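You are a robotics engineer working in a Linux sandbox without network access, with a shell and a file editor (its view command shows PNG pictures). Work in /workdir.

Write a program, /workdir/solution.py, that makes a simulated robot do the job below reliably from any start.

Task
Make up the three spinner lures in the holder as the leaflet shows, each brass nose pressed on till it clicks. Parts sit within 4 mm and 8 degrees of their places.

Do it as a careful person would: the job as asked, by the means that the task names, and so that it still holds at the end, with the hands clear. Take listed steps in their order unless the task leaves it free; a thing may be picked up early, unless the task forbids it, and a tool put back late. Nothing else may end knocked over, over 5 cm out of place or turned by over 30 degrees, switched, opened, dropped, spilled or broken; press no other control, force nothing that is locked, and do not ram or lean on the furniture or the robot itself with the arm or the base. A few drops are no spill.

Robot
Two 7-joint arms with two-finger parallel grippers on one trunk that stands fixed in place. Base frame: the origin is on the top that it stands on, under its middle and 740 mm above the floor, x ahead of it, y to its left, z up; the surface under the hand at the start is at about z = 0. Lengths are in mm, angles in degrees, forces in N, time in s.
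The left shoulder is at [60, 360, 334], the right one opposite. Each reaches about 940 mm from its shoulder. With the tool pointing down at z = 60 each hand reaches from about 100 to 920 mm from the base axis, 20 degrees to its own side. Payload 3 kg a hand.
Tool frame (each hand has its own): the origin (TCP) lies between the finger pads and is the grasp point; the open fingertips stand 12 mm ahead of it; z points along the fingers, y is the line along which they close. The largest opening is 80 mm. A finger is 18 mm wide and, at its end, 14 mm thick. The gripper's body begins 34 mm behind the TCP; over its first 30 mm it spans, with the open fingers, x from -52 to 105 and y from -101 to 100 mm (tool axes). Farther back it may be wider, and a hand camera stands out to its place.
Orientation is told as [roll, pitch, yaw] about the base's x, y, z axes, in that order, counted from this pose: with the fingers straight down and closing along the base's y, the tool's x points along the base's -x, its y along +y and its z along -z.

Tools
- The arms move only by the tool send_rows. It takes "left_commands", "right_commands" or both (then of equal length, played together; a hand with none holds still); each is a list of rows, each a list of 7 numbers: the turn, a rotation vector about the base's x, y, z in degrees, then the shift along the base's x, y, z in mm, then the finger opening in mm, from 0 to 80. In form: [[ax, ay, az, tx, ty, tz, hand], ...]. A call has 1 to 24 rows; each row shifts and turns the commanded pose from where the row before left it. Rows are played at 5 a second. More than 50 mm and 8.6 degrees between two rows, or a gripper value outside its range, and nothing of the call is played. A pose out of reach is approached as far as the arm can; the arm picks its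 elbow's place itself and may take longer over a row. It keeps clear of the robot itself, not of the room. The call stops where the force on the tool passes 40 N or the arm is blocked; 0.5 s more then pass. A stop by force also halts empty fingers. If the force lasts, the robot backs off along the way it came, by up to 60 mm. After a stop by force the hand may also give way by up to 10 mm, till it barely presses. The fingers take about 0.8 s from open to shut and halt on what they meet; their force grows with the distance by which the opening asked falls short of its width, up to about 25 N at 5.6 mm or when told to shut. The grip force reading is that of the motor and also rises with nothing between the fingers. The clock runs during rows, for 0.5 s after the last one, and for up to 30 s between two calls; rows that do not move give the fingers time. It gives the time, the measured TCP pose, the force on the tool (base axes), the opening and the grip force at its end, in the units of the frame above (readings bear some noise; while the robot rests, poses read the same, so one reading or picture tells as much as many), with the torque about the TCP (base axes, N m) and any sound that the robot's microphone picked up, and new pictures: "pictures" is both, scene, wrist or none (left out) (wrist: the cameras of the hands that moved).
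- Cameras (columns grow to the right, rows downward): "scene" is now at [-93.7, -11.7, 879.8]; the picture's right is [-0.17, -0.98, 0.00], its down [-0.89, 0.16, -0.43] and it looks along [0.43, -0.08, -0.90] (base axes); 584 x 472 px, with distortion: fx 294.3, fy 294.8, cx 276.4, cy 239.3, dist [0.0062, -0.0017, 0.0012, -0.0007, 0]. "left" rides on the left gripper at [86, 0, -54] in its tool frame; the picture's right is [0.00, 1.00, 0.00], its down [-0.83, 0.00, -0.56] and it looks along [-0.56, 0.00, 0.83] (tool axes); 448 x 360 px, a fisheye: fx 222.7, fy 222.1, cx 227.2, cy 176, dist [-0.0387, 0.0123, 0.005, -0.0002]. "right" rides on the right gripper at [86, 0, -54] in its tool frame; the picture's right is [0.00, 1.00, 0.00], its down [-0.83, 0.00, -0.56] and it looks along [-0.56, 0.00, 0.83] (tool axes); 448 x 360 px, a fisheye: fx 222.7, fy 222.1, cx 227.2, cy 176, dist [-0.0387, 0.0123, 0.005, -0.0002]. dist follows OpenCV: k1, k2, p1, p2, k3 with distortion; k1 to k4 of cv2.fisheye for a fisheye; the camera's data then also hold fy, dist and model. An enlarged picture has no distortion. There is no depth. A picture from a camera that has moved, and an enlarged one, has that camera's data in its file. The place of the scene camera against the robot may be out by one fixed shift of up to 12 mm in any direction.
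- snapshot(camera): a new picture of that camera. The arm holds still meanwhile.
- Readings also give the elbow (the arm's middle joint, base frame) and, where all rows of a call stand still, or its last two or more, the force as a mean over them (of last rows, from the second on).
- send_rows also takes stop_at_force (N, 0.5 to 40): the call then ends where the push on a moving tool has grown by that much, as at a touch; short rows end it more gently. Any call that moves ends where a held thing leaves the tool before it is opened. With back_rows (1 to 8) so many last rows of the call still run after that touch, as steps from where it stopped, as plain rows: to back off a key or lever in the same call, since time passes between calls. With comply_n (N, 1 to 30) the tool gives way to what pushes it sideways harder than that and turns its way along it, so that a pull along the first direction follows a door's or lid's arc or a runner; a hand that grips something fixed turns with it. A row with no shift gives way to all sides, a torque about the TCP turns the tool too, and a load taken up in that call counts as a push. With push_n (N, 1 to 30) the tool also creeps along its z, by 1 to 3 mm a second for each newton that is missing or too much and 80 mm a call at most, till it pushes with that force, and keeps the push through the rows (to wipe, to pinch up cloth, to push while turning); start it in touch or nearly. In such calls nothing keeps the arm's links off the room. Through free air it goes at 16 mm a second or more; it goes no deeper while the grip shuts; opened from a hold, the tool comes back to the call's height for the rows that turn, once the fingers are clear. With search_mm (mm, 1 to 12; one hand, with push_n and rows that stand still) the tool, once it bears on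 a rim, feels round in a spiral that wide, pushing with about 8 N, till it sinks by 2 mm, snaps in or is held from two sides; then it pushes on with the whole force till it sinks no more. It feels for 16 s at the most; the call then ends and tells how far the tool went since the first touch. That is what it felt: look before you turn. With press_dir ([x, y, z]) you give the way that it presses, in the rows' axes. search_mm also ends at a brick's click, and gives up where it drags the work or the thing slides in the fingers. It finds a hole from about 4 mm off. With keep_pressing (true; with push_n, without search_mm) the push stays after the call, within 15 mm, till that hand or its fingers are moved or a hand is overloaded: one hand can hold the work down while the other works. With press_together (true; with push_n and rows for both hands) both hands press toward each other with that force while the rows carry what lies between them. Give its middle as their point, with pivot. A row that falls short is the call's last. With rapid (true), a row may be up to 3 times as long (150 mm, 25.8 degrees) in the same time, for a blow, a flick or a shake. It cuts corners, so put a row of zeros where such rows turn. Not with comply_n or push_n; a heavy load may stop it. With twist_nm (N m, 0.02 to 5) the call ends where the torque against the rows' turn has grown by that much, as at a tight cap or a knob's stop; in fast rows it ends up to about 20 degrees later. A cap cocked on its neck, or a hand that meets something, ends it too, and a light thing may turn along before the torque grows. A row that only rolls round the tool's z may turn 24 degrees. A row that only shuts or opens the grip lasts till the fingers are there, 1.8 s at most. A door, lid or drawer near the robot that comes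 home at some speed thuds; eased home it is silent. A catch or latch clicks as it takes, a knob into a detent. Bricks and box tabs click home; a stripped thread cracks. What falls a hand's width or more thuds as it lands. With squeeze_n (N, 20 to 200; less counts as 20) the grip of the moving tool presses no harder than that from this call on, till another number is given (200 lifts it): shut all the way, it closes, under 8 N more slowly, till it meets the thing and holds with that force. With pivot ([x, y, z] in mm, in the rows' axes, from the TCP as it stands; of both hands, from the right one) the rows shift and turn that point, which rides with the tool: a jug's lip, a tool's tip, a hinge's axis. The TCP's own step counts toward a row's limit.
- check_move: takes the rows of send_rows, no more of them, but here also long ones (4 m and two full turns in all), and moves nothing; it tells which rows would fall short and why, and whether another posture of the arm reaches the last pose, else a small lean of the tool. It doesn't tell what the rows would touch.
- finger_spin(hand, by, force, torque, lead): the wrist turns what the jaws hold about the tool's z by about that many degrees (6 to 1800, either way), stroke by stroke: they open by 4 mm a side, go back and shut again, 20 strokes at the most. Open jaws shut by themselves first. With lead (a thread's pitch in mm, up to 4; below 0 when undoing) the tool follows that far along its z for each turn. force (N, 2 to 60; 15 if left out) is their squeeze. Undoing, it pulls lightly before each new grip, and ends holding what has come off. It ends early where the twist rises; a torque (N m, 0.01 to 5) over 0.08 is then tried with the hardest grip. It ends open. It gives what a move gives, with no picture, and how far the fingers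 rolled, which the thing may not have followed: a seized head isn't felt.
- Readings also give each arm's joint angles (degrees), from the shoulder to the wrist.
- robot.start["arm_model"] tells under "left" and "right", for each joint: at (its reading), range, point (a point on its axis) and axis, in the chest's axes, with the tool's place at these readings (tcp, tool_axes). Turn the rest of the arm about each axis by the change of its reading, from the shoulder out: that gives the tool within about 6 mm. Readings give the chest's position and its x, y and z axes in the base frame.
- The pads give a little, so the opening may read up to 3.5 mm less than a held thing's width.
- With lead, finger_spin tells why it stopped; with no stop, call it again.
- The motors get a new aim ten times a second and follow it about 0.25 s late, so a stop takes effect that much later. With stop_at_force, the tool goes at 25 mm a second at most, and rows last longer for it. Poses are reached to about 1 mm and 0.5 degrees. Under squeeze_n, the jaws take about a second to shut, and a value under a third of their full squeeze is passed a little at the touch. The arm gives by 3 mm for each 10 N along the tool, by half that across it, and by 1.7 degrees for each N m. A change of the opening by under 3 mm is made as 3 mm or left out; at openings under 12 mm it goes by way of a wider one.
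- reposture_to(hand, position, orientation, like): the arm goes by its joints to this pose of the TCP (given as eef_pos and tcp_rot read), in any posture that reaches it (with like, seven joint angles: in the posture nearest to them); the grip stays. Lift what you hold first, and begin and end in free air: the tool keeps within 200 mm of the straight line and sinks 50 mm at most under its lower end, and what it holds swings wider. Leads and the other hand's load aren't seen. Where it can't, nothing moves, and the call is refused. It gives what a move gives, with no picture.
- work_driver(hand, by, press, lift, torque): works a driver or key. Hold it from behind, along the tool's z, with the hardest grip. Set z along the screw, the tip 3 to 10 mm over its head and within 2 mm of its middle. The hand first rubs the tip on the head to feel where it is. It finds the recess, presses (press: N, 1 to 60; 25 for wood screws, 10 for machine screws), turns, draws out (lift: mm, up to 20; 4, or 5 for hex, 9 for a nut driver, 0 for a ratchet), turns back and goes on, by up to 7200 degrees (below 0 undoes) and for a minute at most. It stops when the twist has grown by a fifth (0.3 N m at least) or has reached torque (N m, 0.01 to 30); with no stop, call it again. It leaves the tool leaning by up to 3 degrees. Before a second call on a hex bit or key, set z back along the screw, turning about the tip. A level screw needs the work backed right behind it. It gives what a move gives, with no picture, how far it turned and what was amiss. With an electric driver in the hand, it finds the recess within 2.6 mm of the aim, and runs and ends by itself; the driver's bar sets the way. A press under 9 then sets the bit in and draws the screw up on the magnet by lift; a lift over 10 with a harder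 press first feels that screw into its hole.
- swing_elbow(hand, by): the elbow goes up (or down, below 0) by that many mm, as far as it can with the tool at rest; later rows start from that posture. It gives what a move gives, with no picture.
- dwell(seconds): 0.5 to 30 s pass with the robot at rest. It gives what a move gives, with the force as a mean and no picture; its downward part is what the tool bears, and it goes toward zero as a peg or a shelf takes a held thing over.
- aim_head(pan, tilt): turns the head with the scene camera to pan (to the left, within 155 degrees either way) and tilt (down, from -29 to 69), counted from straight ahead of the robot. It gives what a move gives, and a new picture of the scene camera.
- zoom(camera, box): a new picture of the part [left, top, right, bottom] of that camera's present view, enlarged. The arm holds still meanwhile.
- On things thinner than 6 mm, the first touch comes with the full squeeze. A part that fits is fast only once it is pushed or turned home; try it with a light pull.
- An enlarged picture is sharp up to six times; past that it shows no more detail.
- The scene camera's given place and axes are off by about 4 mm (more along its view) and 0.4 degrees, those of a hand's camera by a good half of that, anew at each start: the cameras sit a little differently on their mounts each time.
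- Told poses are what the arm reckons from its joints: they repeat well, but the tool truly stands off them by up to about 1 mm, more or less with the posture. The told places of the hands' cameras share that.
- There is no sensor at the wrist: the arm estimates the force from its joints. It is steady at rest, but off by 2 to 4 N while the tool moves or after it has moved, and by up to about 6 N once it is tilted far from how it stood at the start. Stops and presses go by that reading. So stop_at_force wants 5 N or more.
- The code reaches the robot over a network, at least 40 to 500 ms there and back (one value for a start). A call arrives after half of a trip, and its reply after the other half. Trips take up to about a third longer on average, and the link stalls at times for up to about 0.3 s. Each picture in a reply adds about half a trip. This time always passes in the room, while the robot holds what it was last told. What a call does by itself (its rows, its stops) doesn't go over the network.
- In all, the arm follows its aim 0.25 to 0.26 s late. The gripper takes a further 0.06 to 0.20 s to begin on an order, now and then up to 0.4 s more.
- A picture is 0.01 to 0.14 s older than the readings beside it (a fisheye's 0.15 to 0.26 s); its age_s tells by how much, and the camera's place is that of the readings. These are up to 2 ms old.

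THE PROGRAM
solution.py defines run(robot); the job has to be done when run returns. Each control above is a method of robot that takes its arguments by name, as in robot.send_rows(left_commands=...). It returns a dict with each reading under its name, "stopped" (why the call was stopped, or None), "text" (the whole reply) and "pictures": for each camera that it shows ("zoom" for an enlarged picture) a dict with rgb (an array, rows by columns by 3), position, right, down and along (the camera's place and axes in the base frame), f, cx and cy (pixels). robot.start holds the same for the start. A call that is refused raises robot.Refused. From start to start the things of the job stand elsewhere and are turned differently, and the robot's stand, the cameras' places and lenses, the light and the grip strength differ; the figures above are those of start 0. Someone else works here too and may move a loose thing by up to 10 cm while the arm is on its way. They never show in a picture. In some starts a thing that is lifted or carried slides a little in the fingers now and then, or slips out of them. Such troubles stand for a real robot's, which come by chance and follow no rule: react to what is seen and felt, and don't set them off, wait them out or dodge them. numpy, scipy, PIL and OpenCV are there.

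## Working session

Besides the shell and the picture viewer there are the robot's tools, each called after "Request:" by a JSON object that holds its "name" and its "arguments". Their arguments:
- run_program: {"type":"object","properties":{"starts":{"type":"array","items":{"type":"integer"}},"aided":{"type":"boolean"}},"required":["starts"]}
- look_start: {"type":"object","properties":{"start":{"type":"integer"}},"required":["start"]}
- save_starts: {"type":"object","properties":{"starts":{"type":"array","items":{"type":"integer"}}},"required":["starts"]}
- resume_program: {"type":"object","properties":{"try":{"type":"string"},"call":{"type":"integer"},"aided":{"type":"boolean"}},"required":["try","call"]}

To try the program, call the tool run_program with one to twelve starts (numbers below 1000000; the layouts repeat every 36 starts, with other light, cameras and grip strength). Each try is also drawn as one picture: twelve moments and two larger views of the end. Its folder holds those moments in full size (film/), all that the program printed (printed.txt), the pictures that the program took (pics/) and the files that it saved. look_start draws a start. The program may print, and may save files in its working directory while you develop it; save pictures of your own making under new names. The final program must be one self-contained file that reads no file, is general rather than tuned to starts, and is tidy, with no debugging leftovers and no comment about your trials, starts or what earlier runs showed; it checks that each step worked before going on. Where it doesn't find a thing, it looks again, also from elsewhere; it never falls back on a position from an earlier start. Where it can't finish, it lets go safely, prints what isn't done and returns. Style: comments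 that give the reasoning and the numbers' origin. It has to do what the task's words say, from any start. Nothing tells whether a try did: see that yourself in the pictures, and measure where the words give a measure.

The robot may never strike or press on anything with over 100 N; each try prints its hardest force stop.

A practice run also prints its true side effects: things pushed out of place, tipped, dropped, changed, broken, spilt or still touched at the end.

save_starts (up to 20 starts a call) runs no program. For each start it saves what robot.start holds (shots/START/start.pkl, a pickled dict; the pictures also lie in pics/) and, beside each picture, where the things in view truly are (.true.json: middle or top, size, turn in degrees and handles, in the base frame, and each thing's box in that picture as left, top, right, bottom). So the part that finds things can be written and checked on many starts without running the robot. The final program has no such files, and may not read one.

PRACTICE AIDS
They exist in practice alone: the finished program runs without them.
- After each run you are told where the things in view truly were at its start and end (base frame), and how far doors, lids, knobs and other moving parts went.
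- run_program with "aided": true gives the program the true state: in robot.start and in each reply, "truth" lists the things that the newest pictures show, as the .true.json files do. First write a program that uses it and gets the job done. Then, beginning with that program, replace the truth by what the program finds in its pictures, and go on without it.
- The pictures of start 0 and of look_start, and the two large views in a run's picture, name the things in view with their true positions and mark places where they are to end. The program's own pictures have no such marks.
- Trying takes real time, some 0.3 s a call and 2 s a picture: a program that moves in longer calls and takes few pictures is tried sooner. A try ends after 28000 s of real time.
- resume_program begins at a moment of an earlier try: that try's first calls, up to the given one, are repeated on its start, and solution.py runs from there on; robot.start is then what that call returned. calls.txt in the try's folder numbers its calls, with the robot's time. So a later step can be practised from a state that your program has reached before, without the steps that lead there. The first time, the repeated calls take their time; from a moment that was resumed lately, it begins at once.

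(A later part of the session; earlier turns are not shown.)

```bash
cd /workdir; cat src/g_bench.py; cat dev/hook.py
```

```text
# ---------------------------------------------------------------------------------------------
# The bench
# ---------------------------------------------------------------------------------------------

def best_rectangle(image, length, width, yaws):
    """Column, row and turn of the rectangle (in pixels) that stands out most from its border."""
    reach = int(np.hypot(length, width) / 2) + 8
    x, y = np.meshgrid(*[np.arange(-reach, reach + 1.0)] * 2)
    best = []
    for yaw in yaws:
        edge = beside(block((0, 0), yaw, length, width, 0), np.dstack([x, y]))
        inner, border = edge < 0, (edge > 0) & (edge < 6)
        scores = cv2.filter2D(image, -1, (inner / inner.sum() - border / border.sum()).astype(np.float32))
        _, score, _, (column, row) = cv2.minMaxLoc(scores)
        best.append((score, column, row, yaw))
    return max(best)


def paint(image, colours):
    """1 where the image has one of the bodies' colours."""
    hue, saturation, _ = cv2.split(cv2.cvtColor(np.float32(image), cv2.COLOR_RGB2HSV))
    # Yellow lies 18 degrees of hue from the wood; nothing comes near green or blue.
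    return np.float32(np.any([(np.abs(hue - TINTS[colour][0]) < (9 if colour == "yellow" else 30))
                              & (saturation > TINTS[colour][1] / 2) for colour in colours], axis=0))


def shadow(obstacle, eye, z):
    """Points that span what an obstacle hides from a camera, on the level z."""
    x, y, cos, sin, half_length, half_width, top, rounding, bottom = obstacle
    corners = cuboid(2 * half_length, 2 * half_width, top - bottom) @ [[cos, sin, 0], [-sin, cos, 0], [0, 0, 1]]
    corners = (corners[:, None] + circle(rounding + 2, bottom, (x, y), sides=12)).reshape(-1, 3)
    corners[:, 2] = np.minimum(corners[:, 2], 0.7 * eye[2])
    return eye + (corners - eye) * (eye[2] - z) / (eye[2] - corners[:, 2:])


class Bench:
    """Where the large things stand. `inward` points at the wall, `along` runs beside it."""

    def __init__(self, robot):
        self.robot = robot
        # The robot stands on the bench at 45 degrees to the wall, its head turned to the work.
        self.side = 1 if robot.start["head pan, tilt"][0] < 0 else -1
        self.inward, self.along = heading(45 * self.side), heading(-45 * self.side)
        self.camera_error = np.zeros(6)
        self.tiles, self.boards, self.holder, self.rack, self.leaflet = [], [], None, None, None

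    def spot(self, inward, along, z=0.0):
        return np.multiply.outer(inward, self.inward) + np.multiply.outer(along, self.along) + z * UP

    def photograph(self):
        """Cover the reach of both arms with enlarged pictures of the head camera."""
        whole = Picture(self.robot.aim_head(pan=-30 * self.side, tilt=62)["pictures"]["scene"])
        boxes = [whole.box_round(self.spot(inward, along), 175) for inward in (-20, 260) for along in range(-100, 900, 230)]
        self.tiles = [Picture(self.robot.zoom(camera="scene", box=box)["pictures"]["zoom"]) for box in boxes]

    @property
    def pictures(self):
        return [tile.corrected(self.camera_error) for tile in self.tiles]

    def uncorrected(self, place):
        """Where something that is seen at the place would be seen without the camera's correction."""
        raw, picture = self.tiles[0], self.pictures[0]
        return raw.eye + raw.axes @ picture.axes.T @ (place - picture.eye)

    def top_view(self, pictures, pitch, z, obstacles=()):
        """The pictures joined into a view from above, with the grey of the bench as 1 in each colour.

        Returns the view, where it is known, and the places of its pixels. What the obstacles hide
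        is left out.
        """
        points = self.spot(*np.meshgrid(np.arange(-240, 500, pitch), np.arange(-220, 980, pitch), indexing="ij"), z)
        view, known = np.ones(points.shape, np.float32), np.zeros(points.shape[:2], bool)
        for picture in pictures:
            colours, inside = picture.sample(points)
            colours, inside = colours + np.float32(8), inside.astype(np.uint8)
            for obstacle in obstacles:
                hidden = (shadow(obstacle, picture.eye, z) - points[0, 0]) @ np.c_[self.along, self.inward] / pitch
                cv2.fillConvexPoly(inside, cv2.convexHull(np.round(hidden).astype(np.int32)), 0)
            shared, new = (inside > 0) & known, (inside > 0) & ~known
            if new.any():
                # Each picture has an exposure of its own.
                ratios = view[shared] / colours[shared] if shared.sum() > 100 else 1 / colours[new]
                view[new] = colours[new] * np.median(ratios, axis=0)
                known |= new
        if known.any():
            view[known] /= np.median(view[known], axis=0)
        return view, known, points

    def map(self):
        """Find the leaflet, the holder, the two boards and the rack."""
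        pitch = 2.0
        view, _, points = self.top_view(self.pictures, pitch, 6)
        inward = points @ self.inward
        light = cv2.blur(view.min(axis=2), (3, 3))
        wood = (view[..., 0] > 1.5 * view[..., 2]).astype(np.float32)

        count, labels, stats, _ = cv2.connectedComponentsWithStats(((light > 1.3) & (inward > 200)).astype(np.uint8))
        paper = labels == 1 + np.argmax(stats[1:, cv2.CC_STAT_AREA]) if count > 1 else labels < 0
        if paper.sum() * pitch ** 2 < 8000:
            raise Setback("the leaflet is not to be seen")
        # Its foot is the longest side of its outline that faces the robot.
        hull = cv2.approxPolyDP(cv2.convexHull(cv2.findNonZero(paper.astype(np.uint8))), 2, True)[:, 0]
        sides = [(a, b) for a, b in zip(hull, np.roll(hull, -1, axis=0)) if b[0] > a[0]]
        a, b = (points[row, column] for column, row in max(sides, key=lambda ends: ends[1][0] - ends[0][0]))
        self.leaflet = at_height((a + b) / 2, 0), unit(b - a)
        behind = (points - self.leaflet[0]) @ self.behind_leaflet > -6

        def find(shape, image, yaws):
            length, width, _ = np.ptp(shape.points, axis=0)
            score, column, row, yaw = best_rectangle(image, length / pitch, width / pitch, yaws)
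            if score < 0.15:
                raise Setback(f"the {shape.name} is not to be seen")
            direction = np.cos(np.radians(yaw)) * self.along + np.sin(np.radians(yaw)) * self.inward
            fit = self.measure(Fit(shape, at_height(points[row, column], 0), turn(yaw_of(direction) * UP)))
            image[beside(self.outline(fit), points) < 4] = image.min()
            return fit

        if self.holder is None:
            self.holder = find(HOLDER, np.where(behind | (inward < -40), 1, np.clip(light, 1, 1.6)), range(-6, 7, 3))
        wood[behind] = 0
        self.boards = [find(BOARD, wood, range(-90, 90, 3)) for _ in range(2)]
        self.rack = find(RACK, wood, range(-90, 90, 3))

    def measure(self, guess):
        """Fit a thing that stands flat on the bench in the head camera's pictures."""
        pictures = sorted(self.pictures, key=lambda p: np.abs(p.project(guess.middle) - np.array(p.rgb.shape[1::-1]) / 2).max())[:2]
        guesses = [replace(guess, axes=turn(yaw * UP) @ guess.axes) for yaw in (-3, -1.5, 0, 1.5, 3)]
        return refine(scan(guesses, pictures, lattice(18, 1), blur=1.5)[0], pictures, (3, 3, 0), (0, 0, 2))

    @property
    def behind_leaflet(self):
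        return self.side * np.cross(UP, self.leaflet[1])

    @staticmethod
    def outline(fit):
        return block(fit.place, yaw_of(fit.axes[:, 0]), *np.ptp(fit.shape.points, axis=0))

    def ground(self, place):
        return BOARD_TOP * any(beside(self.outline(board), place) < 0 for board in self.boards)

    def robot_parts(self):
        """The wall, the arms' bases and the head's mast, as the cameras show them."""
        things = [block(self.spot(1050, 0), yaw_of(self.inward), 1000, 4000, 2000)]
        for y in (-360, 360):
            things += [post((60, y), 95, 420), block((-30, y), 0, 130, 190, 20)]
        # The mast's foot is overhung by a bar with a round rear end. From there it leans back by 32 in 146.
        things += [post((0, 0), 49.5, 80), block((-15, 0), 0, 160, 42, 105, 6, bottom=76), block((-80, 0), 0, 0, 0, 112, 43, bottom=76)]
        return things + [block((-32 * k - 16, 0), 0, 32, 0, 250 + 146 * k, 24, bottom=104 + 146 * k) for k in range(6)]

    def tall_things(self):
        """All that stands up from the bench, but for the boards."""
        if self.leaflet is None:
            # Not mapped yet: keep above the leaflet's height everywhere.
            return self.robot_parts() + [block(self.spot(250, 450), yaw_of(self.along), 1000, 700, 270)]
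        things = self.robot_parts() + [self.outline(self.holder), self.outline(self.rack)]
        yaw = yaw_of(self.holder.axes[:, 0])
        for x in (-30, 30):
            # The holder's four lugs, with their bolts.
            things.append(block(self.holder.place + x * self.holder.axes[:, 0], yaw, 24, 92, 4))
            things += [post(self.holder.place + self.holder.axes @ [x, y, 0], 5, 6.5) for y in (-35, 35)]
        return things + self.tent()

    def tent(self):
        """The leaflet is a tent 420 wide, 193 deep and 265 high."""
        foot, direction = self.leaflet
        return [block(foot + 96 * self.behind_leaflet, yaw_of(direction), 430, 197 - z * 193 / 265, z + 26.5)
                for z in np.arange(0, 265, 26.5)]

    def obstacles(self):
        things = self.tall_things()
        for board in self.boards:
            things.append(self.outline(board))
            things += [post(board.place + board.axes @ [x, y, 0], 2, 18) for x in (-62, 0, 62) for y in (-36, 36)]
        return things

    def patches(self, pictures, colours):
        """Places where any of the colours covers as much as half a body does, the largest first."""
        pitch = 2.0
        view, known, points = self.top_view(pictures, pitch, 20, self.robot_parts() + self.tent())
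        strength = cv2.GaussianBlur(paint(view, colours) * known, (0, 0), 8 / pitch)
        peaks = (strength == cv2.dilate(strength, np.ones((21, 21)))) & (strength > 0.25)
        return points[peaks][np.argsort(-strength[peaks])]

    def blobs(self, pictures, standing):
        """Places where something the size of a part stands out, with its strength, the plainest first.

        `standing` holds further obstacles that are to be left out of the pictures.
        """
        pitch = 1.5
        view, known, points = self.top_view(pictures, pitch, 8, self.tall_things() + standing)
        tone = np.log(cv2.GaussianBlur(view, (0, 0), 0.5))
        # What is hidden is taken for bare bench, as bright as the bench near by.
        bare = (known & (np.abs(tone[..., 0] - tone[..., 2]) < 0.15)).astype(np.float32)
        near = cv2.blur(tone * bare[..., None], (61, 61)) / (cv2.blur(bare, (61, 61))[..., None] + 1e-3)
        tone = np.where(known[..., None], tone, near)
        # Channels: brightness, and two of hue, which no shadow changes.
        tone = cv2.transform(tone, np.array([[0.6, 0.6, 0.6], [1.4, 0, -1.4], [0.8, -1.6, 0.8]]))
        # A part differs from what lies round it in every direction; the edge of a board does not.
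        yaws = [*range(0, 360, 20), *(yaw_of(board.axes[:, 0]) + k for board in self.boards for k in (0, 90, 180, 270))]
        contrast = np.full(known.shape, 0.6, np.float32)
        for yaw in yaws:
            differences = []
            for distance in (17, 30):
                column, row = distance / pitch * heading(yaw) @ np.c_[self.along, self.inward]
                step = tone - cv2.warpAffine(tone, np.float32([[1, 0, -column], [0, 1, -row]]), known.shape[::-1],
                                             borderMode=cv2.BORDER_REPLICATE)
                # Shadows take away up to about a quarter of the light.
                step[..., 0] = np.maximum(np.maximum(step[..., 0], 0), -0.7 * step[..., 0] - 0.25)
                differences.append(np.sqrt(cv2.transform(step ** 2, np.ones((1, 3)))))
            contrast = np.minimum(contrast, np.maximum(*differences))
        strength = cv2.GaussianBlur(np.maximum(contrast - 0.07, 0) * known, (0, 0), 4.5 / pitch)
        peaks = (strength == cv2.dilate(strength, np.ones((11, 11)))) & (strength > 0.05)
        return sorted(zip(strength[peaks], points[peaks]), key=lambda peak: -peak[0])




# ======================= development hooks (not part of the final program) =======================
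import pickle, time, builtins, traceback
np.set_printoptions(precision=2, suppress=True, linewidth=200)
CAP = 1700; LOG = open('log.txt', 'w'); STATE = dict(n=0, t=0, truth={}, img=0); SAVE = []
def log(*a): LOG.write('[%d %.0fs] ' % (STATE['n'], STATE['t']) + ' '.join(map(str, a)) + '\n'); LOG.flush()
def print(*a):
    log('PRINT', *a)
    if 'in place' not in str(a[0]) and 'moving the' not in str(a[0]): builtins.print(*a)
def enc(p): return dict(png=cv2.imencode('.png', p.rgb)[1], eye=p.eye, axes=p.axes, focal=p.focal, centre=p.centre)
class Spy:
    def __init__(s, robot): s.r = robot; s.start = robot.start; s.Refused = robot.Refused
    def __getattr__(s, k):
        def f(**kw):
            if STATE['n'] > CAP: raise SystemExit('call cap')
            r = getattr(s.r, k)(**kw); STATE['n'] += 1; STATE['t'] = r.get('t', STATE['t'])
            if r.get('truth') is not None and r.get('pictures'): STATE['truth'] = r['truth']
            if r.get('stopped'): log('   stopped:', r['stopped'][:90], [(sd, r[sd + '_eef_pos'], r[sd + '_contact_force']) for sd in ('left', 'right') if sd + '_commands' in kw or kw.get('hand') == sd])
            if r.get('heard'): log('   heard:', r['heard'])
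            return r
        return f
def near_truth(fit):
    T = [t for t in STATE['truth'] or [] if fit.shape.name.split()[-1] in t['name'] and 'board' not in t['name']]
    c = fit.place + fit.axes[:, 2] * fit.shape.points[:, 2].max() / 2
    if not T: return None
    t = min(T, key=lambda t: np.linalg.norm(t['centre'] - c)); return t['name'], c - t['centre'], t['tilt']
def desc(fit):
    if fit is None: return 'None'
    return '%s %s share %.2f at %s tilt %.1f yaw %.0f | %s' % (fit.colour if fit.mismatch else '', fit.shape.name, fit.share, fit.place, fit.tilt, yaw_of(fit.axes[:, 0]), near_truth(fit))
def pdesc(p): return '%s cost %.0f room %.1f yaw %.0f tilt %.0f at %s q %s' % (p.arm.side, p.cost, p.room, yaw_of(p.axes[:, 1]) - 90, np.degrees(np.arctan2(p.axes[2, 0], -p.axes[2, 2])), p.place, np.round(p.posture))
import collections; RECENT = collections.deque(maxlen=2)
def keep(kind, fit, count, **more):
    SAVE.append(dict(kind=kind, n=STATE['n'], pics=[enc(p) for p in list(RECENT)[-count:]], truth=STATE['truth'],
                     fit=fit and (fit.shape.name, fit.place, fit.axes, fit.share), **more))
def wrap(owner, name, before=None, after=None):
    old = getattr(owner, name) if owner else globals()[name]
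    def f(*a, **k):
        t = time.process_time()
        if before: before(*a, **k)
        r = old(*a, **k)
        if after: after(r, time.process_time() - t, *a, **k)
        return r
    setattr(owner, name, f) if owner else globals().__setitem__(name, f)
wrap(Arm, 'look', after=lambda r, t, *a, **k: RECENT.append(r))
wrap(Scout, 'calibrate', after=lambda r, t, s, arm: log('calibrated', arm.side, len(r), arm.camera_error, s.bench.holder.place, '%.0fs' % t))
wrap(Scout, 'correct_head', after=lambda r, t, s: log('head', s.bench.camera_error, len(s.sightings), 'rack', s.bench.rack.place, 'boards', [b.place for b in s.bench.boards]))
wrap(Scout, 'read_marks', after=lambda r, t, s, p: log('lures', [(l.mark, l.hole) for l in s.lures]))
wrap(Scout, 'search_hiding_places', before=lambda s: log('HIDING', [x.name for x in s.missing()])); wrap(Scout, 'survey', before=lambda s: log('SURVEY')); wrap(Scout, 'sweep', before=lambda s, p: log('SWEEP', len(p)))
wrap(Scout, 'inspect', after=lambda r, t, s, place, *a, **k: (log(' inspect', s.active.side, 'nw', np.round([place @ s.bench.inward, place @ s.bench.along]), desc(r), '%.0fs' % t), keep('inspect', r, 2, place=place)))
wrap(Job, 'choose', after=lambda r, t, *a: log(' choose', r[1], r[0] and (getattr(r[0], 'opening', 'SHOVE'), pdesc(r[0].pose)), '%.0fs' % t))
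wrap(Job, 'pick', before=lambda s, part, g: log(' pick', part.shape.name, g.opening, pdesc(g.pose)), after=lambda r, t, s, *a: log('  gap', s.arm.gap, 'held', s.grip.held.place))
_held = {}
wrap(Job, 'look_in_hand', before=lambda s: _held.update(h=s.grip.held),
     after=lambda ok, t, s: (r := s.grip.held.carried(s.arm.place, s.arm.axes), log('  in hand', desc(r), 'moved', s.grip.held.middle - _held['h'].middle, 'gap', s.arm.gap, 'fitted' if s.grip.held is not _held['h'] else 'NOFIT'),
                            keep('hand', r, 1, held=(_held['h'].place, _held['h'].axes), tool=(s.arm.place, s.arm.axes), gap=s.arm.gap)))
wrap(Job, 'find_entry', after=lambda r, t, s, lure: (log('  entry', None if r is None else r - lure.hole, s.arm.side, np.round(s.arm.posture), 'tilt %.0f' % np.degrees(np.arctan2(s.arm.axes[2, 0], -s.arm.axes[2, 2]))), keep('entry', None, 2, entry=r, hole=lure.hole, stack=len(lure.parts))))
wrap(None, 'find_standing', after=lambda r, t, g, *a, **k: (log('   upright', desc(r)), keep('upright', r, 2, guess=(g[0].shape.name, g[0].place, g[0].axes))) if len(a) > 3 else log('   up share', r and round(r.share, 2)))
wrap(Job, 'let_go', before=lambda s, z, **k: log('  let go at', s.arm.place, 'F', s.arm.force, 'gap', s.arm.gap, 'tilt %.0f' % np.degrees(np.arctan2(s.arm.axes[2, 0], -s.arm.axes[2, 2])), 'part', s.grip.held.carried(s.arm.place, s.arm.axes).place, 'tilt %.0f' % s.grip.held.carried(s.arm.place, s.arm.axes).tilt))
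wrap(Job, 'press', after=lambda r, t, s, lure: log('  pressed', lure.clicked, s.arm.place))
wrap(Job, 'shove', before=lambda s, part, d: log(' shove', desc(part), 'by', d.shift, 'stroke', d.stroke.round(1).tolist(), 'paddle' if s.grip else 'DRAG' * d.from_above, pdesc(d.pose)), after=lambda r, t, s, *a: log('  shoved to', s.scout.parts[-1].middle))
wrap(Job, 'way_to_shift', after=lambda r, t, s, part, arms, later=False: log(' shift?', part.shape.name, part.middle, 'later' * later, '%.0f' % r[0], type(r[1]).__name__, '%.0fs' % t))
_move = Arm.move
def _m(s, place, axes=None, step=30.0, touch=None, loaded=False):
    r = _move(s, place, axes, step, touch, loaded)
    if loaded: log('    loaded aim', s.aim, 'at', s.place, 'F', s.force, 'gap', s.gap)
    return r
Arm.move = _m
_run = run
def run(robot):
    try: _run(Spy(robot))
    except SystemExit: log('CAP'); builtins.print('CAP')
    except Exception: log(traceback.format_exc()); raise
    finally: pickle.dump(SAVE, open('save.pkl', 'wb')); log('cpu %.0f' % time.process_time(), 'MB', __import__('resource').getrusage(0).ru_maxrss // 1000)

_travel = Arm.travel
def _t(s, obstacles, goal, load=()):
    try: _travel(s, obstacles, goal, load)
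    except Setback as e: log('   travel:', e, np.round(s.posture), np.round(goal)); raise
Arm.travel = _t
_attempt = Job.attempt
def _a(s, *a):
    r = _attempt(s, *a)
    if r is not None and not isinstance(r, Setback): log('EXCEPTION', ''.join(traceback.format_exception(r)))
    return r
Job.attempt = _a
```

```bash
cd /workdir; cat src/j_plan.py
```

```text
# ---------------------------------------------------------------------------------------------
# Planning grips
# ---------------------------------------------------------------------------------------------

YAWS = np.arange(0, 360, 15.0)
LIFT = 40.0   # a grip is come down on from this high: enough to draw a body from the rack
HOVER = 12.0  # a part's height over the wire or the hole while both are measured
FACET = 5.2   # a nose rolls by this much at a time, and drops back from less
AGAIN = 100   # the cost of having to handle a part once more

# Pads that reach over a part's core meet its sides at less than 25 degrees, and do not squirt it out.
CORES = {BODY: lathed(*((z, 2.8 * (z < 40)) for z in range(8, 88, 10))),
         NOSE: lathed((2, 2.6), (12, 2.6)), PROPELLER: lathed((1, 2.2), (9, 2.2)),
         BIG_BEAD: lathed((2.5, 3.2), (11.5, 3.2)), SMALL_BEAD: lathed((1.7, 2.6), (9.3, 2.6))}


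@dataclass(eq=False)
class Grip:
    held: Fit     # the part in the tool frame
    tilt: float
    opening: float
    width: float  # of the part between the pads
    cost: float
    pose: Pose = None  # in which the part is taken

    @property
    def load(self):
        return [np.c_[self.held.points, np.full(len(self.held.points), 2.0)]]

    @property
    def release(self):
        """The opening to let go with. A narrower one may leave the part wedged between the pads."""
        return max(self.opening, self.width + 12)

    def tool_pose(self, part):
        axes = part.axes @ self.held.axes.T
        return part.place - axes @ self.held.place, axes

    def taking(self, part):
        return self.opening, *self.tool_pose(part), LIFT, self.cost

    @cached_property
    def likeness(self):
        """Equal for grips that hold the part alike, whichever side they come from."""
        held = self.held
        spin = np.abs(held.axes[1, :2]) * (held.shape in (PROPELLER, NOSE))
        return self.release, *np.round(np.r_[held.place / 20, held.axes[:, 2], spin], 1)


def finger_reach(tilt):
    """Height of the TCP at which the fingers' lowest corner is 1.5 above the ground."""
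    return 1.5 + 12 * np.cos(np.radians(tilt)) + 9 * abs(np.sin(np.radians(tilt)))


def stands(part):
    return part.tilt < (20 if part.shape is BODY else 1)


def ready(part):
    """Whether a part can be threaded from where it is. A body is long enough to be turned up in the air."""
    return stands(part) or part.shape is BODY


def holds(part, rough):
    """Ways to take a part: (point between the pads, yaw of the hand, width, cost).

    For threading it is held by its sides alone. If `rough`, any pinch will do that shifts it.
    """
    def closing(point, direction, width, cost):
        return [(point, yaw_of(direction) + side, width, cost) for side in (90, -90)]

    shape, bore = part.shape, part.axes[:, 2]
    if not (rough or ready(part)):
        return []
    if shape is PROPELLER:
        # By the hub's sides, its ends or the blades' tips, whichever lie about level.
        ways = [way for k, width, cost in ((1, 10.8, 0), (2, 10, 15), (0, 42.6, 35))[:3 if rough else 1]
                if abs(part.axes[2, k]) < 0.6 for way in closing(part.middle, part.axes[:, k], width, cost)]
    else:
        # A lying nose is taken near its shoulder, so that its foot stands out beyond the fingers.
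        height, width = {BODY: (68, 2.1), NOSE: (7 if stands(part) else 11.5, 12.7), BIG_BEAD: (7, 15.6), SMALL_BEAD: (5.5, 12.8)}[shape]
        point, length = part.place + height * bore, shape.points[:, 2].max()
        if part.tilt < 1:
            return [(point, yaw, width, 0) for yaw in YAWS]
        ways = closing(point, np.cross(UP, bore), width, 0)
        if rough and shape is BODY:
            for height, width in ((10, 13.8), (25, 13.8), (54, 2.1), (80, 2.1)):
                ways += closing(part.place + height * bore, np.cross(UP, bore), width, 10)
        elif rough and abs(bore[2]) < 0.45:
            ways += closing(part.place + length / 2 * bore, bore, length, 15)
    if rough and shape is not BODY:
        # Taken askew, a part turns square to the pads or stays caught between its corners.
        for yaw in yaw_of(part.axes[:, 0] if shape is PROPELLER else bore) + YAWS:
            width = 2 * np.abs((part.points - part.middle) @ heading(yaw + 90)).max()
            ways.append((part.middle, yaw, width, 50 + 0.6 * width))
    return ways


def grips(part, rough, tilts=None, play=6, shift=0, rise=0, only=None):
    """The grips on a part for threading it or, if `rough`, for shifting it.

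    `play` is left beside the part; the fingers are moved by `shift` along their pads and up by
    `rise`. `only` picks some out by their numbers.
    """
    ground, found = max(part.points[:, 2].min(), 0), []
    if tilts is None:
        tilts = (-30, -24, -12, 0, 12, 24, 36, 45, 50) if rough else (-24, -12, 0, 12, 24) if stands(part) else (45, 50)
    ways = list(itertools.product(holds(part, rough), tilts))
    for (point, yaw, width, cost), tilt in ways if only is None else [ways[k] for k in only]:
        z = max(point[2], ground + finger_reach(tilt))
        # The pads' lowest corner is to stay under a part that lies low.
        back = max(12 * np.sin(np.radians(tilt)) - 9 * np.cos(np.radians(tilt)), 0) * (z > point[2])
        held = part.seen_from(at_height(point, z + rise) + (back + shift) * heading(yaw), tool_axes(yaw, tilt))
        # How far the pads, 18 wide and ending 12 ahead of the TCP, reach over the part's core.
        x, _, z = (held.place + CORES[part.shape] @ held.axes.T).T
        depth = np.minimum(9 - np.abs(x), 12 - z).max()
        cost += 0.3 * abs(tilt) + 3 * (6 - play) + 1.5 * abs(shift) + (2 + 0.1 * abs(tilt)) * rise + 8 * max(4 - depth, 0)
        found.append(Grip(held, tilt, max(width + 2 * play, 13), width, cost if depth > 0.9 else np.inf))
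    return found


def rated(arm, obstacles, moves):
    """A Pose for each (opening, place, axes, rise, extra cost). Equal poses are rated once."""
    if not moves:
        return []
    openings, places, axes, rises, extras = map(np.array, zip(*moves))
    keys = np.round(np.c_[openings, places, 30 * axes.reshape(-1, 9), rises] + 0.123)
    _, first, same = np.unique(keys, axis=0, return_index=True, return_inverse=True)
    poses = arm.rate(obstacles, places[first], axes[first], openings[first], rises[first])
    return [replace(poses[k], place=place, axes=own_axes, cost=poses[k].cost + extra)
            for k, place, own_axes, extra in zip(same.ravel(), places, axes, extras)]


def takings(arm, part, obstacles, rough, tilts=None):
    """The grips that the arm can take on the part where it is, best first."""
    # Where the usual grip is tight, narrower and shifted ones are tried; for shifting a part also
    # shallow ones that pass over the holder's lugs or its bolts.
    variants = [(6, 0, 0), (3, 0, 0), (3, 4, 0), (3, -4, 0)]
    variants += [(2, shift, rise) for rise in (0, 3.8, 6.3) for shift in (0, 3.5, -3.5, 7, -7)] if rough else []
    found, tight = [], range(len(grips(part, rough, tilts)))
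    for variant in variants:
        options = [(k, grip) for k, grip in zip(tight, grips(part, rough, tilts, *variant, only=tight)) if np.isfinite(grip.cost)]
        poses = rated(arm, obstacles, [grip.taking(part) for _, grip in options])
        found += [replace(grip, pose=pose) for (_, grip), pose in zip(options, poses) if np.isfinite(pose.cost)]
        tight = sorted(set(tight) - {k for (k, _), pose in zip(options, poses) if pose.room >= 4})
    if found:
        # Nothing else may lie between the fingers.
        shut = hand_balls(*map(np.array, zip(*((grip.pose.place, grip.pose.axes, min(grip.width, 11)) for grip in found))))
        found = itertools.compress(found, clearance(obstacles, *shut) > 0)
    return sorted(found, key=lambda grip: grip.pose.price)


def distinct(grips):
    """Of grips that hold the part alike, only the first."""
    return list({grip.likeness: grip for grip in list(grips)[::-1]}.values())


def threadings(arm, grips, lure, holder, obstacles):
    """The ways to let go of the part on the lure, as pairs of a grip and a pose."""
    chosen, moves = [], []
    for grip in distinct(grips):
        shape, seat = grip.held.shape, SEAT[grip.held.shape]
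        entry = HOLDER_TOP if shape is BODY else WIRE_TIP
        # The leaflet draws blades and eyes in line with the holder.
        for yaw in yaw_of(holder.axes[:, 0]) + np.array([0, 180]) if shape in (PROPELLER, NOSE) else YAWS:
            place, axes = grip.tool_pose(Fit(shape, at_height(lure.hole, seat), turn(yaw * UP)))
            # Beads and propellers slide down by themselves. The palm is 34 behind the TCP and has
            # to stay above the wire's tip.
            least = max(WIRE_TIP - 28 - place[2], 1)
            for drop in [0] if shape in (BODY, NOSE) else [least, least + 10]:
                chosen.append(grip)
                moves.append((grip.release, place + drop * UP, axes, entry + HOVER - seat - drop, drop))
    return [(grip, pose) for grip, pose in zip(chosen, rated(arm, obstacles, moves)) if np.isfinite(pose.cost)]


def landed(part, ground=0):
    """How a part comes to rest when let go. A body tips at 9 degrees, the others past 33."""
    if part.shape not in (NOSE, BODY) and part.tilt > 90:
        part = part.turned(180 * part.axes[:, 0])
    pitch = 0 if part.tilt < (3 if part.shape is BODY else 23) else 90
    part = part.turned((part.tilt - pitch) * unit(np.cross(part.axes[:, 2], UP)))
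    return replace(part, place=part.place + (ground - part.points[:, 2].min()) * UP)


def set_downs(grip):
    """Tilts at which the part can be put down: (tilt, the TCP's place from the spot at yaw 0, cost)."""
    held = grip.held
    bore = held.axes[:, 2] * (1 if held.shape in (NOSE, BODY) else -np.sign(held.axes[2, 2]))
    upright, options = np.degrees(np.arctan2(bore[0], -bore[2])), []
    # Past -30 the camera would meet the bench, past 50 the back of the hand.
    standing = {round(np.clip(upright, *span)) for span in ((-50 if held.shape is BODY else -30, 50), (-24, 45), (-12, 24))}
    # What cannot be stood up is laid down much as it lay.
    lying = {grip.tilt, grip.tilt - np.clip(grip.tilt, -24, 24)}
    for tilt in standing | lying:
        carried = held.carried(np.zeros(3), tool_axes(0, tilt))
        resting = 0.3 - carried.points[:, 2].min()
        drop = max(finger_reach(tilt) - resting, 0)
        if stands(landed(carried)):
            options.append((tilt, at_height(-carried.middle, resting + drop), 1.2 * abs(tilt - upright) + 3 * drop))
        elif tilt in lying:
            options.append((tilt, at_height(-carried.middle, resting + drop), AGAIN + 3 * drop))
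    return options


def least_set_down(grip):
    return min(cost for _, _, cost in set_downs(grip))


def roominess(obstacles, places):
    """For each place on the bench or a board: 1 if a hand can take a part there from any side, 0 in an obstacle."""
    def wanted(obstacle):
        # Tall things are in the way of the palm and the camera, low ones of the fingers alone.
        rise = obstacle.top - places[:, 2]
        return np.select([rise > 33, rise > 8, rise > 1], [145, 60, 35], np.nan)

    return np.fmin.reduce([np.ones(len(places))] + [beside(obstacle, places) / wanted(obstacle) for obstacle in obstacles])


@dataclass(eq=False)
class Shove:
    """A part that leaves no room for a grip is pushed out sideways, or rolled out from above."""
    pose: Pose          # into which the hand comes down
    stroke: np.ndarray  # the places where the hand begins and ends its stroke
    shift: np.ndarray   # of the part
    from_above: bool = False


def slides_freely(part, obstacles, path):
    """How far along a row of shifts a part gets. It may slide along what it touches, but not into it."""
    free = np.ones(len(path), bool)
    for thing in obstacles:
        points = part.points[(part.points[:, 2] < thing.top - 1) & (part.points[:, 2] > thing.bottom - 20)]
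        if len(points) and beside(thing, part.middle) < 120:
            gaps = beside(thing, points + path[:, None]).min(axis=1)
            free &= np.minimum.accumulate(gaps) >= min(gaps[0] - 1, 1)
    return free


def escapes(part, obstacles, obstacles_then, toward):
    """For each way that a part is free to slide: the shift that gains it the most room, and its cost."""
    ground, lengths = part.points[:, 2].min(), np.arange(0, 91, 6.0)
    for yaw in YAWS:
        shifts = np.outer(lengths, heading(yaw))
        costs = 120 * (1 - roominess(obstacles_then, at_height(part.middle, ground) + shifts))
        costs += 0.3 * lengths - 0.3 * shifts @ unit(at_height(toward - part.middle, 0))
        costs[(lengths < 24) | ~slides_freely(part, obstacles, shifts)] = np.inf
        if np.isfinite(costs.min()):
            yield shifts[costs.argmin()], costs.min()


def shoves(arm, part, obstacles, obstacles_then, paddle=None):
    """The arm's ways to push a part to where there will be more room, with their prices.

    It pushes with the side of its shut fingertips or, to reach in under something, with a body
    that it holds nearly level in the grip `paddle`.
    """
    # The tilts come with a cost, for a part soon slides off an edge that slopes.
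    if paddle:
        pusher = paddle.held.place + lathed((0, 4), *((z, 6.9) for z in np.arange(3.5, 40, 4))) @ paddle.held.axes.T
        tilts = [(90 + paddle.tilt - slope, 2 * slope) for slope in (7, 12, 17, 21) if slope >= 40 + paddle.tilt]
        shares = np.linspace(-0.7, 0.7, 15)
    else:
        pusher = box_skin((-9, 9), (-14, 14), (0, 12), 3, 0)[:, :3]
        tilts = [(tilt, 0.5 * abs(tilt)) for tilt in (-24, 0, 24, 45)]
        shares = (0, -0.35, 0.35, -0.6, 0.6, -0.8, 0.8)
    ground, moves, shifts = max(part.points[:, 2].min(), 0), [], []
    for (shift, cost), side, (tilt, more) in itertools.product(escapes(part, obstacles, obstacles_then, arm.hub), (90, -90), tilts):
        way, axes = unit(shift), tool_axes(yaw_of(shift) + side, tilt)
        across, points = np.cross(UP, way), pusher @ axes.T
        lowest = points[:, 2].min()
        edge = points[points[:, 2] < lowest + 7] @ across
        # The pusher passes 2 above the ground, and meets the part with its middle if there is room.
        meeting = at_height(part.middle, ground + 2 - lowest) + way * (((part.points - part.middle) @ way).min() - (points @ way).max())
        for share in shares:
            place = meeting - across * (edge.max() + edge.min() + share * np.ptp(edge)) / 2
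            moves.append((0, place, axes, LIFT, cost + more + 60 * share ** 2))
            shifts.append(shift)
    low = [thing for thing in obstacles if thing.bottom < ground + 30]
    strokes = []
    for pose, shift in sorted(zip(rated(arm, obstacles, moves), shifts), key=lambda pair: pair[0].price)[:300]:
        # Only the ends of the stroke have to be free from above, so it may begin further back or out.
        back, out = -unit(shift), np.cross(pose.axes[:, 1], UP)
        for run_up, inset in ((4, 0), (25, 0), (50, 0), (4, 45)) if np.isfinite(pose.cost) else ():
            turning = pose.place + run_up * back
            places = np.vstack([np.linspace(turning + inset * out, turning, 3), np.linspace(turning, pose.place + shift, 10)[1:]])
            points = places[:, None] + pusher @ pose.axes.T
            if min(clearance(low, points, 0).min(), clearance(obstacles, points[[0, -1]], 0).min() - 2.5) > 0.5:
                strokes.append((pose, shift, places))
                break
    stages = rated(arm, obstacles, [(0, place, pose.axes, LIFT, 0) for pose, _, places in strokes for place in places])
    return [(pose.price + 0.5 * max(stage.price for stage in stages[12 * k:12 * k + 12]), Shove(stages[12 * k], places[[2, -1]], shift))
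            for k, (pose, shift, places) in enumerate(strokes)]


def rolls(arm, part, obstacles):
    """The arm's ways to roll a lying part away from a wall under its shut fingertips, with their prices."""
    if part.shape is PROPELLER or part.tilt < (85 if part.shape is BODY else 45):
        return []
    bore = part.axes[:, 2]
    crown = at_height(part.place + (18 if part.shape is BODY else 6.5) * bore, part.points[:, 2].max())
    walls = [thing for thing in obstacles if thing.top > crown[2] - 3 > thing.bottom]
    moves, shifts = [], []
    for way in unit(np.cross(UP, bore)) * [[1], [-1]]:
        path = np.outer(np.arange(0, 3.1 * FACET, FACET / 4), way)
        path = path[slides_freely(part, obstacles, path)][::4]
        gains = np.min([beside(wall, part.middle + path) for wall in walls], axis=0)
        # The fingertips' end measures 18 by 28. The part falls behind under it by as much as it moves.
        for (side, half), aside in itertools.product(((0, 9), (90, 14), (180, 9), (270, 14)), (0, -5, 5)):
            for behind in np.arange(4.5, 2 * half - 3):
                last = min(int((behind + 1) / FACET), len(path) - 1)
                if gains[last] > gains[0] + 2:
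                    moves.append((0, crown + (half - behind) * way + aside * bore + 11 * UP, tool_axes(yaw_of(way) + side),
                                  LIFT, 35 + 80 / (gains[last] - gains[0]) + abs(aside)))
                    shifts.append(path[last])
    plans = sorted(zip(rated(arm, obstacles, moves), shifts), key=lambda plan: plan[0].price)[:40]
    ends = rated(arm, obstacles, [(0, pose.place + 2 * shift, pose.axes, LIFT, 0) for pose, shift in plans])
    return [(pose.price, Shove(pose, np.array([pose.place, end.place]), shift, from_above=True))
            for (pose, shift), end in zip(plans, ends) if np.isfinite(end.cost)]


def best(plans):
    """The cheapest of pairs of a price and a plan."""
    return min([(np.inf, None), *plans], key=lambda plan: plan[0])
```

```bash
cd /workdir; grep -h -A3 " pick body" runs/04[0-6]_*/log.txt | grep -E "in hand|gap" | cut -c1-230 | grep "in hand" | awk '{print}' | sed -E 's/.*(share [0-9.]+).*(tilt [0-9.]+) yaw.*moved (\[[^]]*\]) gap ([0-9.]+) (.*)/\1 \2 \3 \4 \5/' | sort | head -150
```

```text
share 0.59 tilt 0.2 [ 0.   -0.13  9.28] 0.9 fitted
share 0.60 tilt 0.1 [ 0.1  -0.02 -0.14] 1.6 fitted
share 0.60 tilt 0.1 [-0.06 -0.05 20.55] 1.5 fitted
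share 0.64 tilt 0.0 [ 0.07 -0.04 -0.04] 1.6 fitted
share 0.69 tilt 0.2 [-0.16  0.12 -0.36] 1.6 fitted
share 0.69 tilt 0.3 [-0.15  0.22 -0.49] 1.4 fitted
share 0.70 tilt 0.1 [ 0.04 -0.14 -0.4 ] 1.5 fitted
share 0.70 tilt 0.1 [-0.03  0.05  0.1 ] 1.9 fitted
share 0.70 tilt 0.1 [0.02 0.11 0.08] 1.8 fitted
share 0.71 tilt 0.2 [-0.    0.14 -0.  ] 1.4 fitted
share 0.73 tilt 0.1 [ 0.01  0.13 -0.12] 1.5 fitted
share 0.74 tilt 0.2 [-0.11  0.05 -0.54] 1.6 fitted
share 0.74 tilt 0.3 [-0.01  0.11 -0.43] 1.8 fitted
share 0.74 tilt 16.4 [0. 0. 0.] 1.2 NOFIT
share 0.75 tilt 0.1 [-0.07 -0.01  0.15] 1.3 fitted
share 0.75 tilt 0.2 [-0.09  0.2  -0.07] 1.4 fitted
share 0.75 tilt 0.3 [-0.07 -0.   -0.72] 1.4 fitted
share 0.76 tilt 0.2 [ 0.02  0.24 -0.65] 1.7 fitted
share 0.76 tilt 0.2 [-0.1   0.33 -0.18] 1.5 fitted
share 0.76 tilt 0.3 [-0.01 -0.29  0.63] 1.4 fitted
share 0.76 tilt 16.9 [ 0.    0.01 -0.31] 1.4 fitted
share 0.77 tilt 0.1 [-0.06  0.34 -0.01] 1.5 fitted
share 0.77 tilt 0.2 [-0.01  0.2  -0.74] 1.7 fitted
share 0.77 tilt 0.2 [-0.04 -0.2  -0.58] 1.6 fitted
share 0.77 tilt 0.2 [-0.05 -0.26 -0.59] 1.3 fitted
share 0.77 tilt 0.2 [-0.06  0.05 -0.62] 1.6 fitted
share 0.78 tilt 0.3 [-0.04  0.04 -0.12] 1.4 fitted
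share 0.78 tilt 0.3 [-0.05  0.08 -0.13] 1.5 fitted
share 0.79 tilt 0.1 [-0.    0.05 -0.03] 1.4 fitted
share 0.79 tilt 0.2 [-0.02 -0.07 -0.21] 1.6 fitted
share 0.79 tilt 0.2 [-0.07 -0.03 -0.17] 1.8 fitted
share 0.79 tilt 0.3 [-0.04  0.14 -0.44] 1.6 fitted
share 0.79 tilt 0.3 [-0.07 -0.35 -0.45] 1.5 fitted
share 0.80 tilt 0.1 [ 0.03  0.15 -0.14] 1.8 fitted
share 0.80 tilt 0.1 [-0.05 -0.18 -0.08] 1.5 fitted
share 0.80 tilt 0.1 [0.12 0.04 0.84] 1.3 fitted
share 0.80 tilt 0.2 [-0.07 -0.02 -0.41] 1.6 fitted
share 0.80 tilt 89.9 [0. 0. 0.] 0.9 NOFIT
share 0.81 tilt 0.1 [-0.02  0.   -0.7 ] 1.4 fitted
share 0.81 tilt 0.2 [-0.03  0.02  0.22] 1.9 fitted
share 0.81 tilt 0.2 [-0.26  0.19 -0.24] 1.7 fitted
share 0.81 tilt 0.3 [-0.01  0.11 -0.22] 1.4 fitted
share 0.82 tilt 0.0 [-0.02 -0.01  0.65] 1.4 fitted
share 0.82 tilt 0.1 [ 0.   -0.02  0.81] 1.4 fitted
share 0.82 tilt 0.1 [-0.02  0.05  0.05] 1.5 fitted
share 0.82 tilt 0.3 [-0.04  0.04  0.19] 1.3 fitted
share 0.82 tilt 0.3 [-0.06 -0.01 -0.16] 1.5 fitted
share 0.82 tilt 0.3 [-0.1   0.24 -0.39] 1.5 fitted
share 0.83 tilt 0.1 [-0.04  0.09  0.  ] 1.5 fitted
share 0.83 tilt 0.1 [-0.08 -0.02 -0.77] 1.4 fitted
share 0.83 tilt 0.1 [0.09 0.38 0.18] 1.6 fitted
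share 0.83 tilt 0.2 [-0.08 -0.02 -0.42] 1.6 fitted
share 0.83 tilt 0.3 [-0.13 -0.13 -0.63] 1.3 fitted
share 0.83 tilt 90.0 [0. 0. 0.] 0.9 NOFIT
share 0.84 tilt 0.1 [-0.08 -0.03 -0.05] 1.4 fitted
share 0.84 tilt 0.2 [-0.08 -0.02 -0.49] 1.6 fitted
share 0.84 tilt 0.2 [-0.09 -0.14 -0.11] 1.4 fitted
share 0.85 tilt 0.1 [-0.05  0.17 -0.45] 1.6 fitted
share 0.85 tilt 0.2 [-0.03  0.06 -0.18] 1.6 fitted
share 0.85 tilt 0.2 [-0.07 -0.04 -0.11] 1.4 fitted
share 0.86 tilt 0.1 [ 0.09  0.16 -0.03] 1.6 fitted
share 0.86 tilt 0.1 [-0.04  0.05 -0.1 ] 1.4 fitted
share 0.86 tilt 0.1 [-0.05  0.15 -0.77] 1.7 fitted
share 0.86 tilt 0.2 [-0.01  0.19 -0.03] 1.6 fitted
share 0.86 tilt 0.2 [-0.08  0.01 -0.09] 1.6 fitted
share 0.86 tilt 0.2 [0.17 0.33 0.28] 1.6 fitted
share 0.86 tilt 0.2 [0.18 0.17 0.16] 1.6 fitted
share 0.86 tilt 16.8 [0. 0. 0.] 1.2 NOFIT
share 0.87 tilt 0.0 [0.14 0.11 0.07] 1.6 fitted
share 0.87 tilt 0.1 [ 0.    0.14 -0.06] 1.6 fitted
share 0.87 tilt 0.1 [-0.04  0.14 -0.09] 1.6 fitted
share 0.87 tilt 0.1 [-0.08  0.2   0.05] 1.6 fitted
share 0.87 tilt 0.1 [-0.1   0.16 -0.12] 1.6 fitted
share 0.87 tilt 0.1 [-0.16  0.15 -0.1 ] 1.6 fitted
share 0.87 tilt 0.2 [ 0.09 -0.08 -0.64] 1.6 fitted
share 0.87 tilt 0.2 [-0.02  0.16 -0.01] 1.6 fitted
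share 0.87 tilt 0.2 [-0.05  0.16 -0.04] 1.6 fitted
share 0.87 tilt 0.2 [-0.1  -0.03 -0.57] 1.7 fitted
share 0.87 tilt 0.2 [0.11 0.16 0.02] 1.6 fitted
share 0.87 tilt 0.2 [0.12 0.17 0.  ] 1.6 fitted
share 0.87 tilt 0.2 [0.18 0.16 0.1 ] 1.6 fitted
share 0.87 tilt 0.3 [-0.01  0.14 -0.03] 1.6 fitted
share 0.87 tilt 0.3 [-0.03  0.18 -0.06] 1.6 fitted
share 0.87 tilt 0.3 [-0.04  0.18 -0.1 ] 1.6 fitted
share 0.87 tilt 0.3 [0.2  0.15 0.15] 1.6 fitted
share 0.87 tilt 0.3 [0.37 0.16 0.24] 1.6 fitted
share 0.88 tilt 0.1 [ 0.01  0.02 -0.08] 1.5 fitted
share 0.88 tilt 0.1 [-0.01  0.06 -0.03] 1.4 fitted
share 0.88 tilt 0.1 [-0.04  0.11 -0.37] 1.7 fitted
share 0.88 tilt 0.1 [-0.07  0.02 -0.4 ] 1.6 fitted
share 0.88 tilt 0.1 [0.01 0.15 0.03] 1.6 fitted
share 0.88 tilt 0.1 [0.07 0.16 0.06] 1.6 fitted
share 0.88 tilt 0.2 [-0.08 -0.16 -0.3 ] 1.4 fitted
share 0.88 tilt 0.2 [-0.2   0.11 -0.21] 1.6 fitted
share 0.88 tilt 0.3 [-0.06  0.02 -0.46] 1.6 fitted
share 0.88 tilt 0.3 [0.13 0.18 0.1 ] 1.6 fitted
share 0.89 tilt 0.1 [ 0.    0.05 -0.02] 1.8 fitted
share 0.89 tilt 0.1 [-0.    0.11 -0.14] 1.7 fitted
share 0.89 tilt 0.1 [-0.01  0.01 -0.04] 1.4 fitted
share 0.90 tilt 0.3 [-0.07  0.03 -0.13] 1.8 fitted
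share 0.91 tilt 0.2 [-0.09 -0.13 -0.81] 1.3 fitted
share 0.91 tilt 84.7 [-0.44 -0.07 -1.21] 1.2 fitted
share 1.00 tilt 86.5 [-0.46  0.    2.95] 1.2 fitted
```

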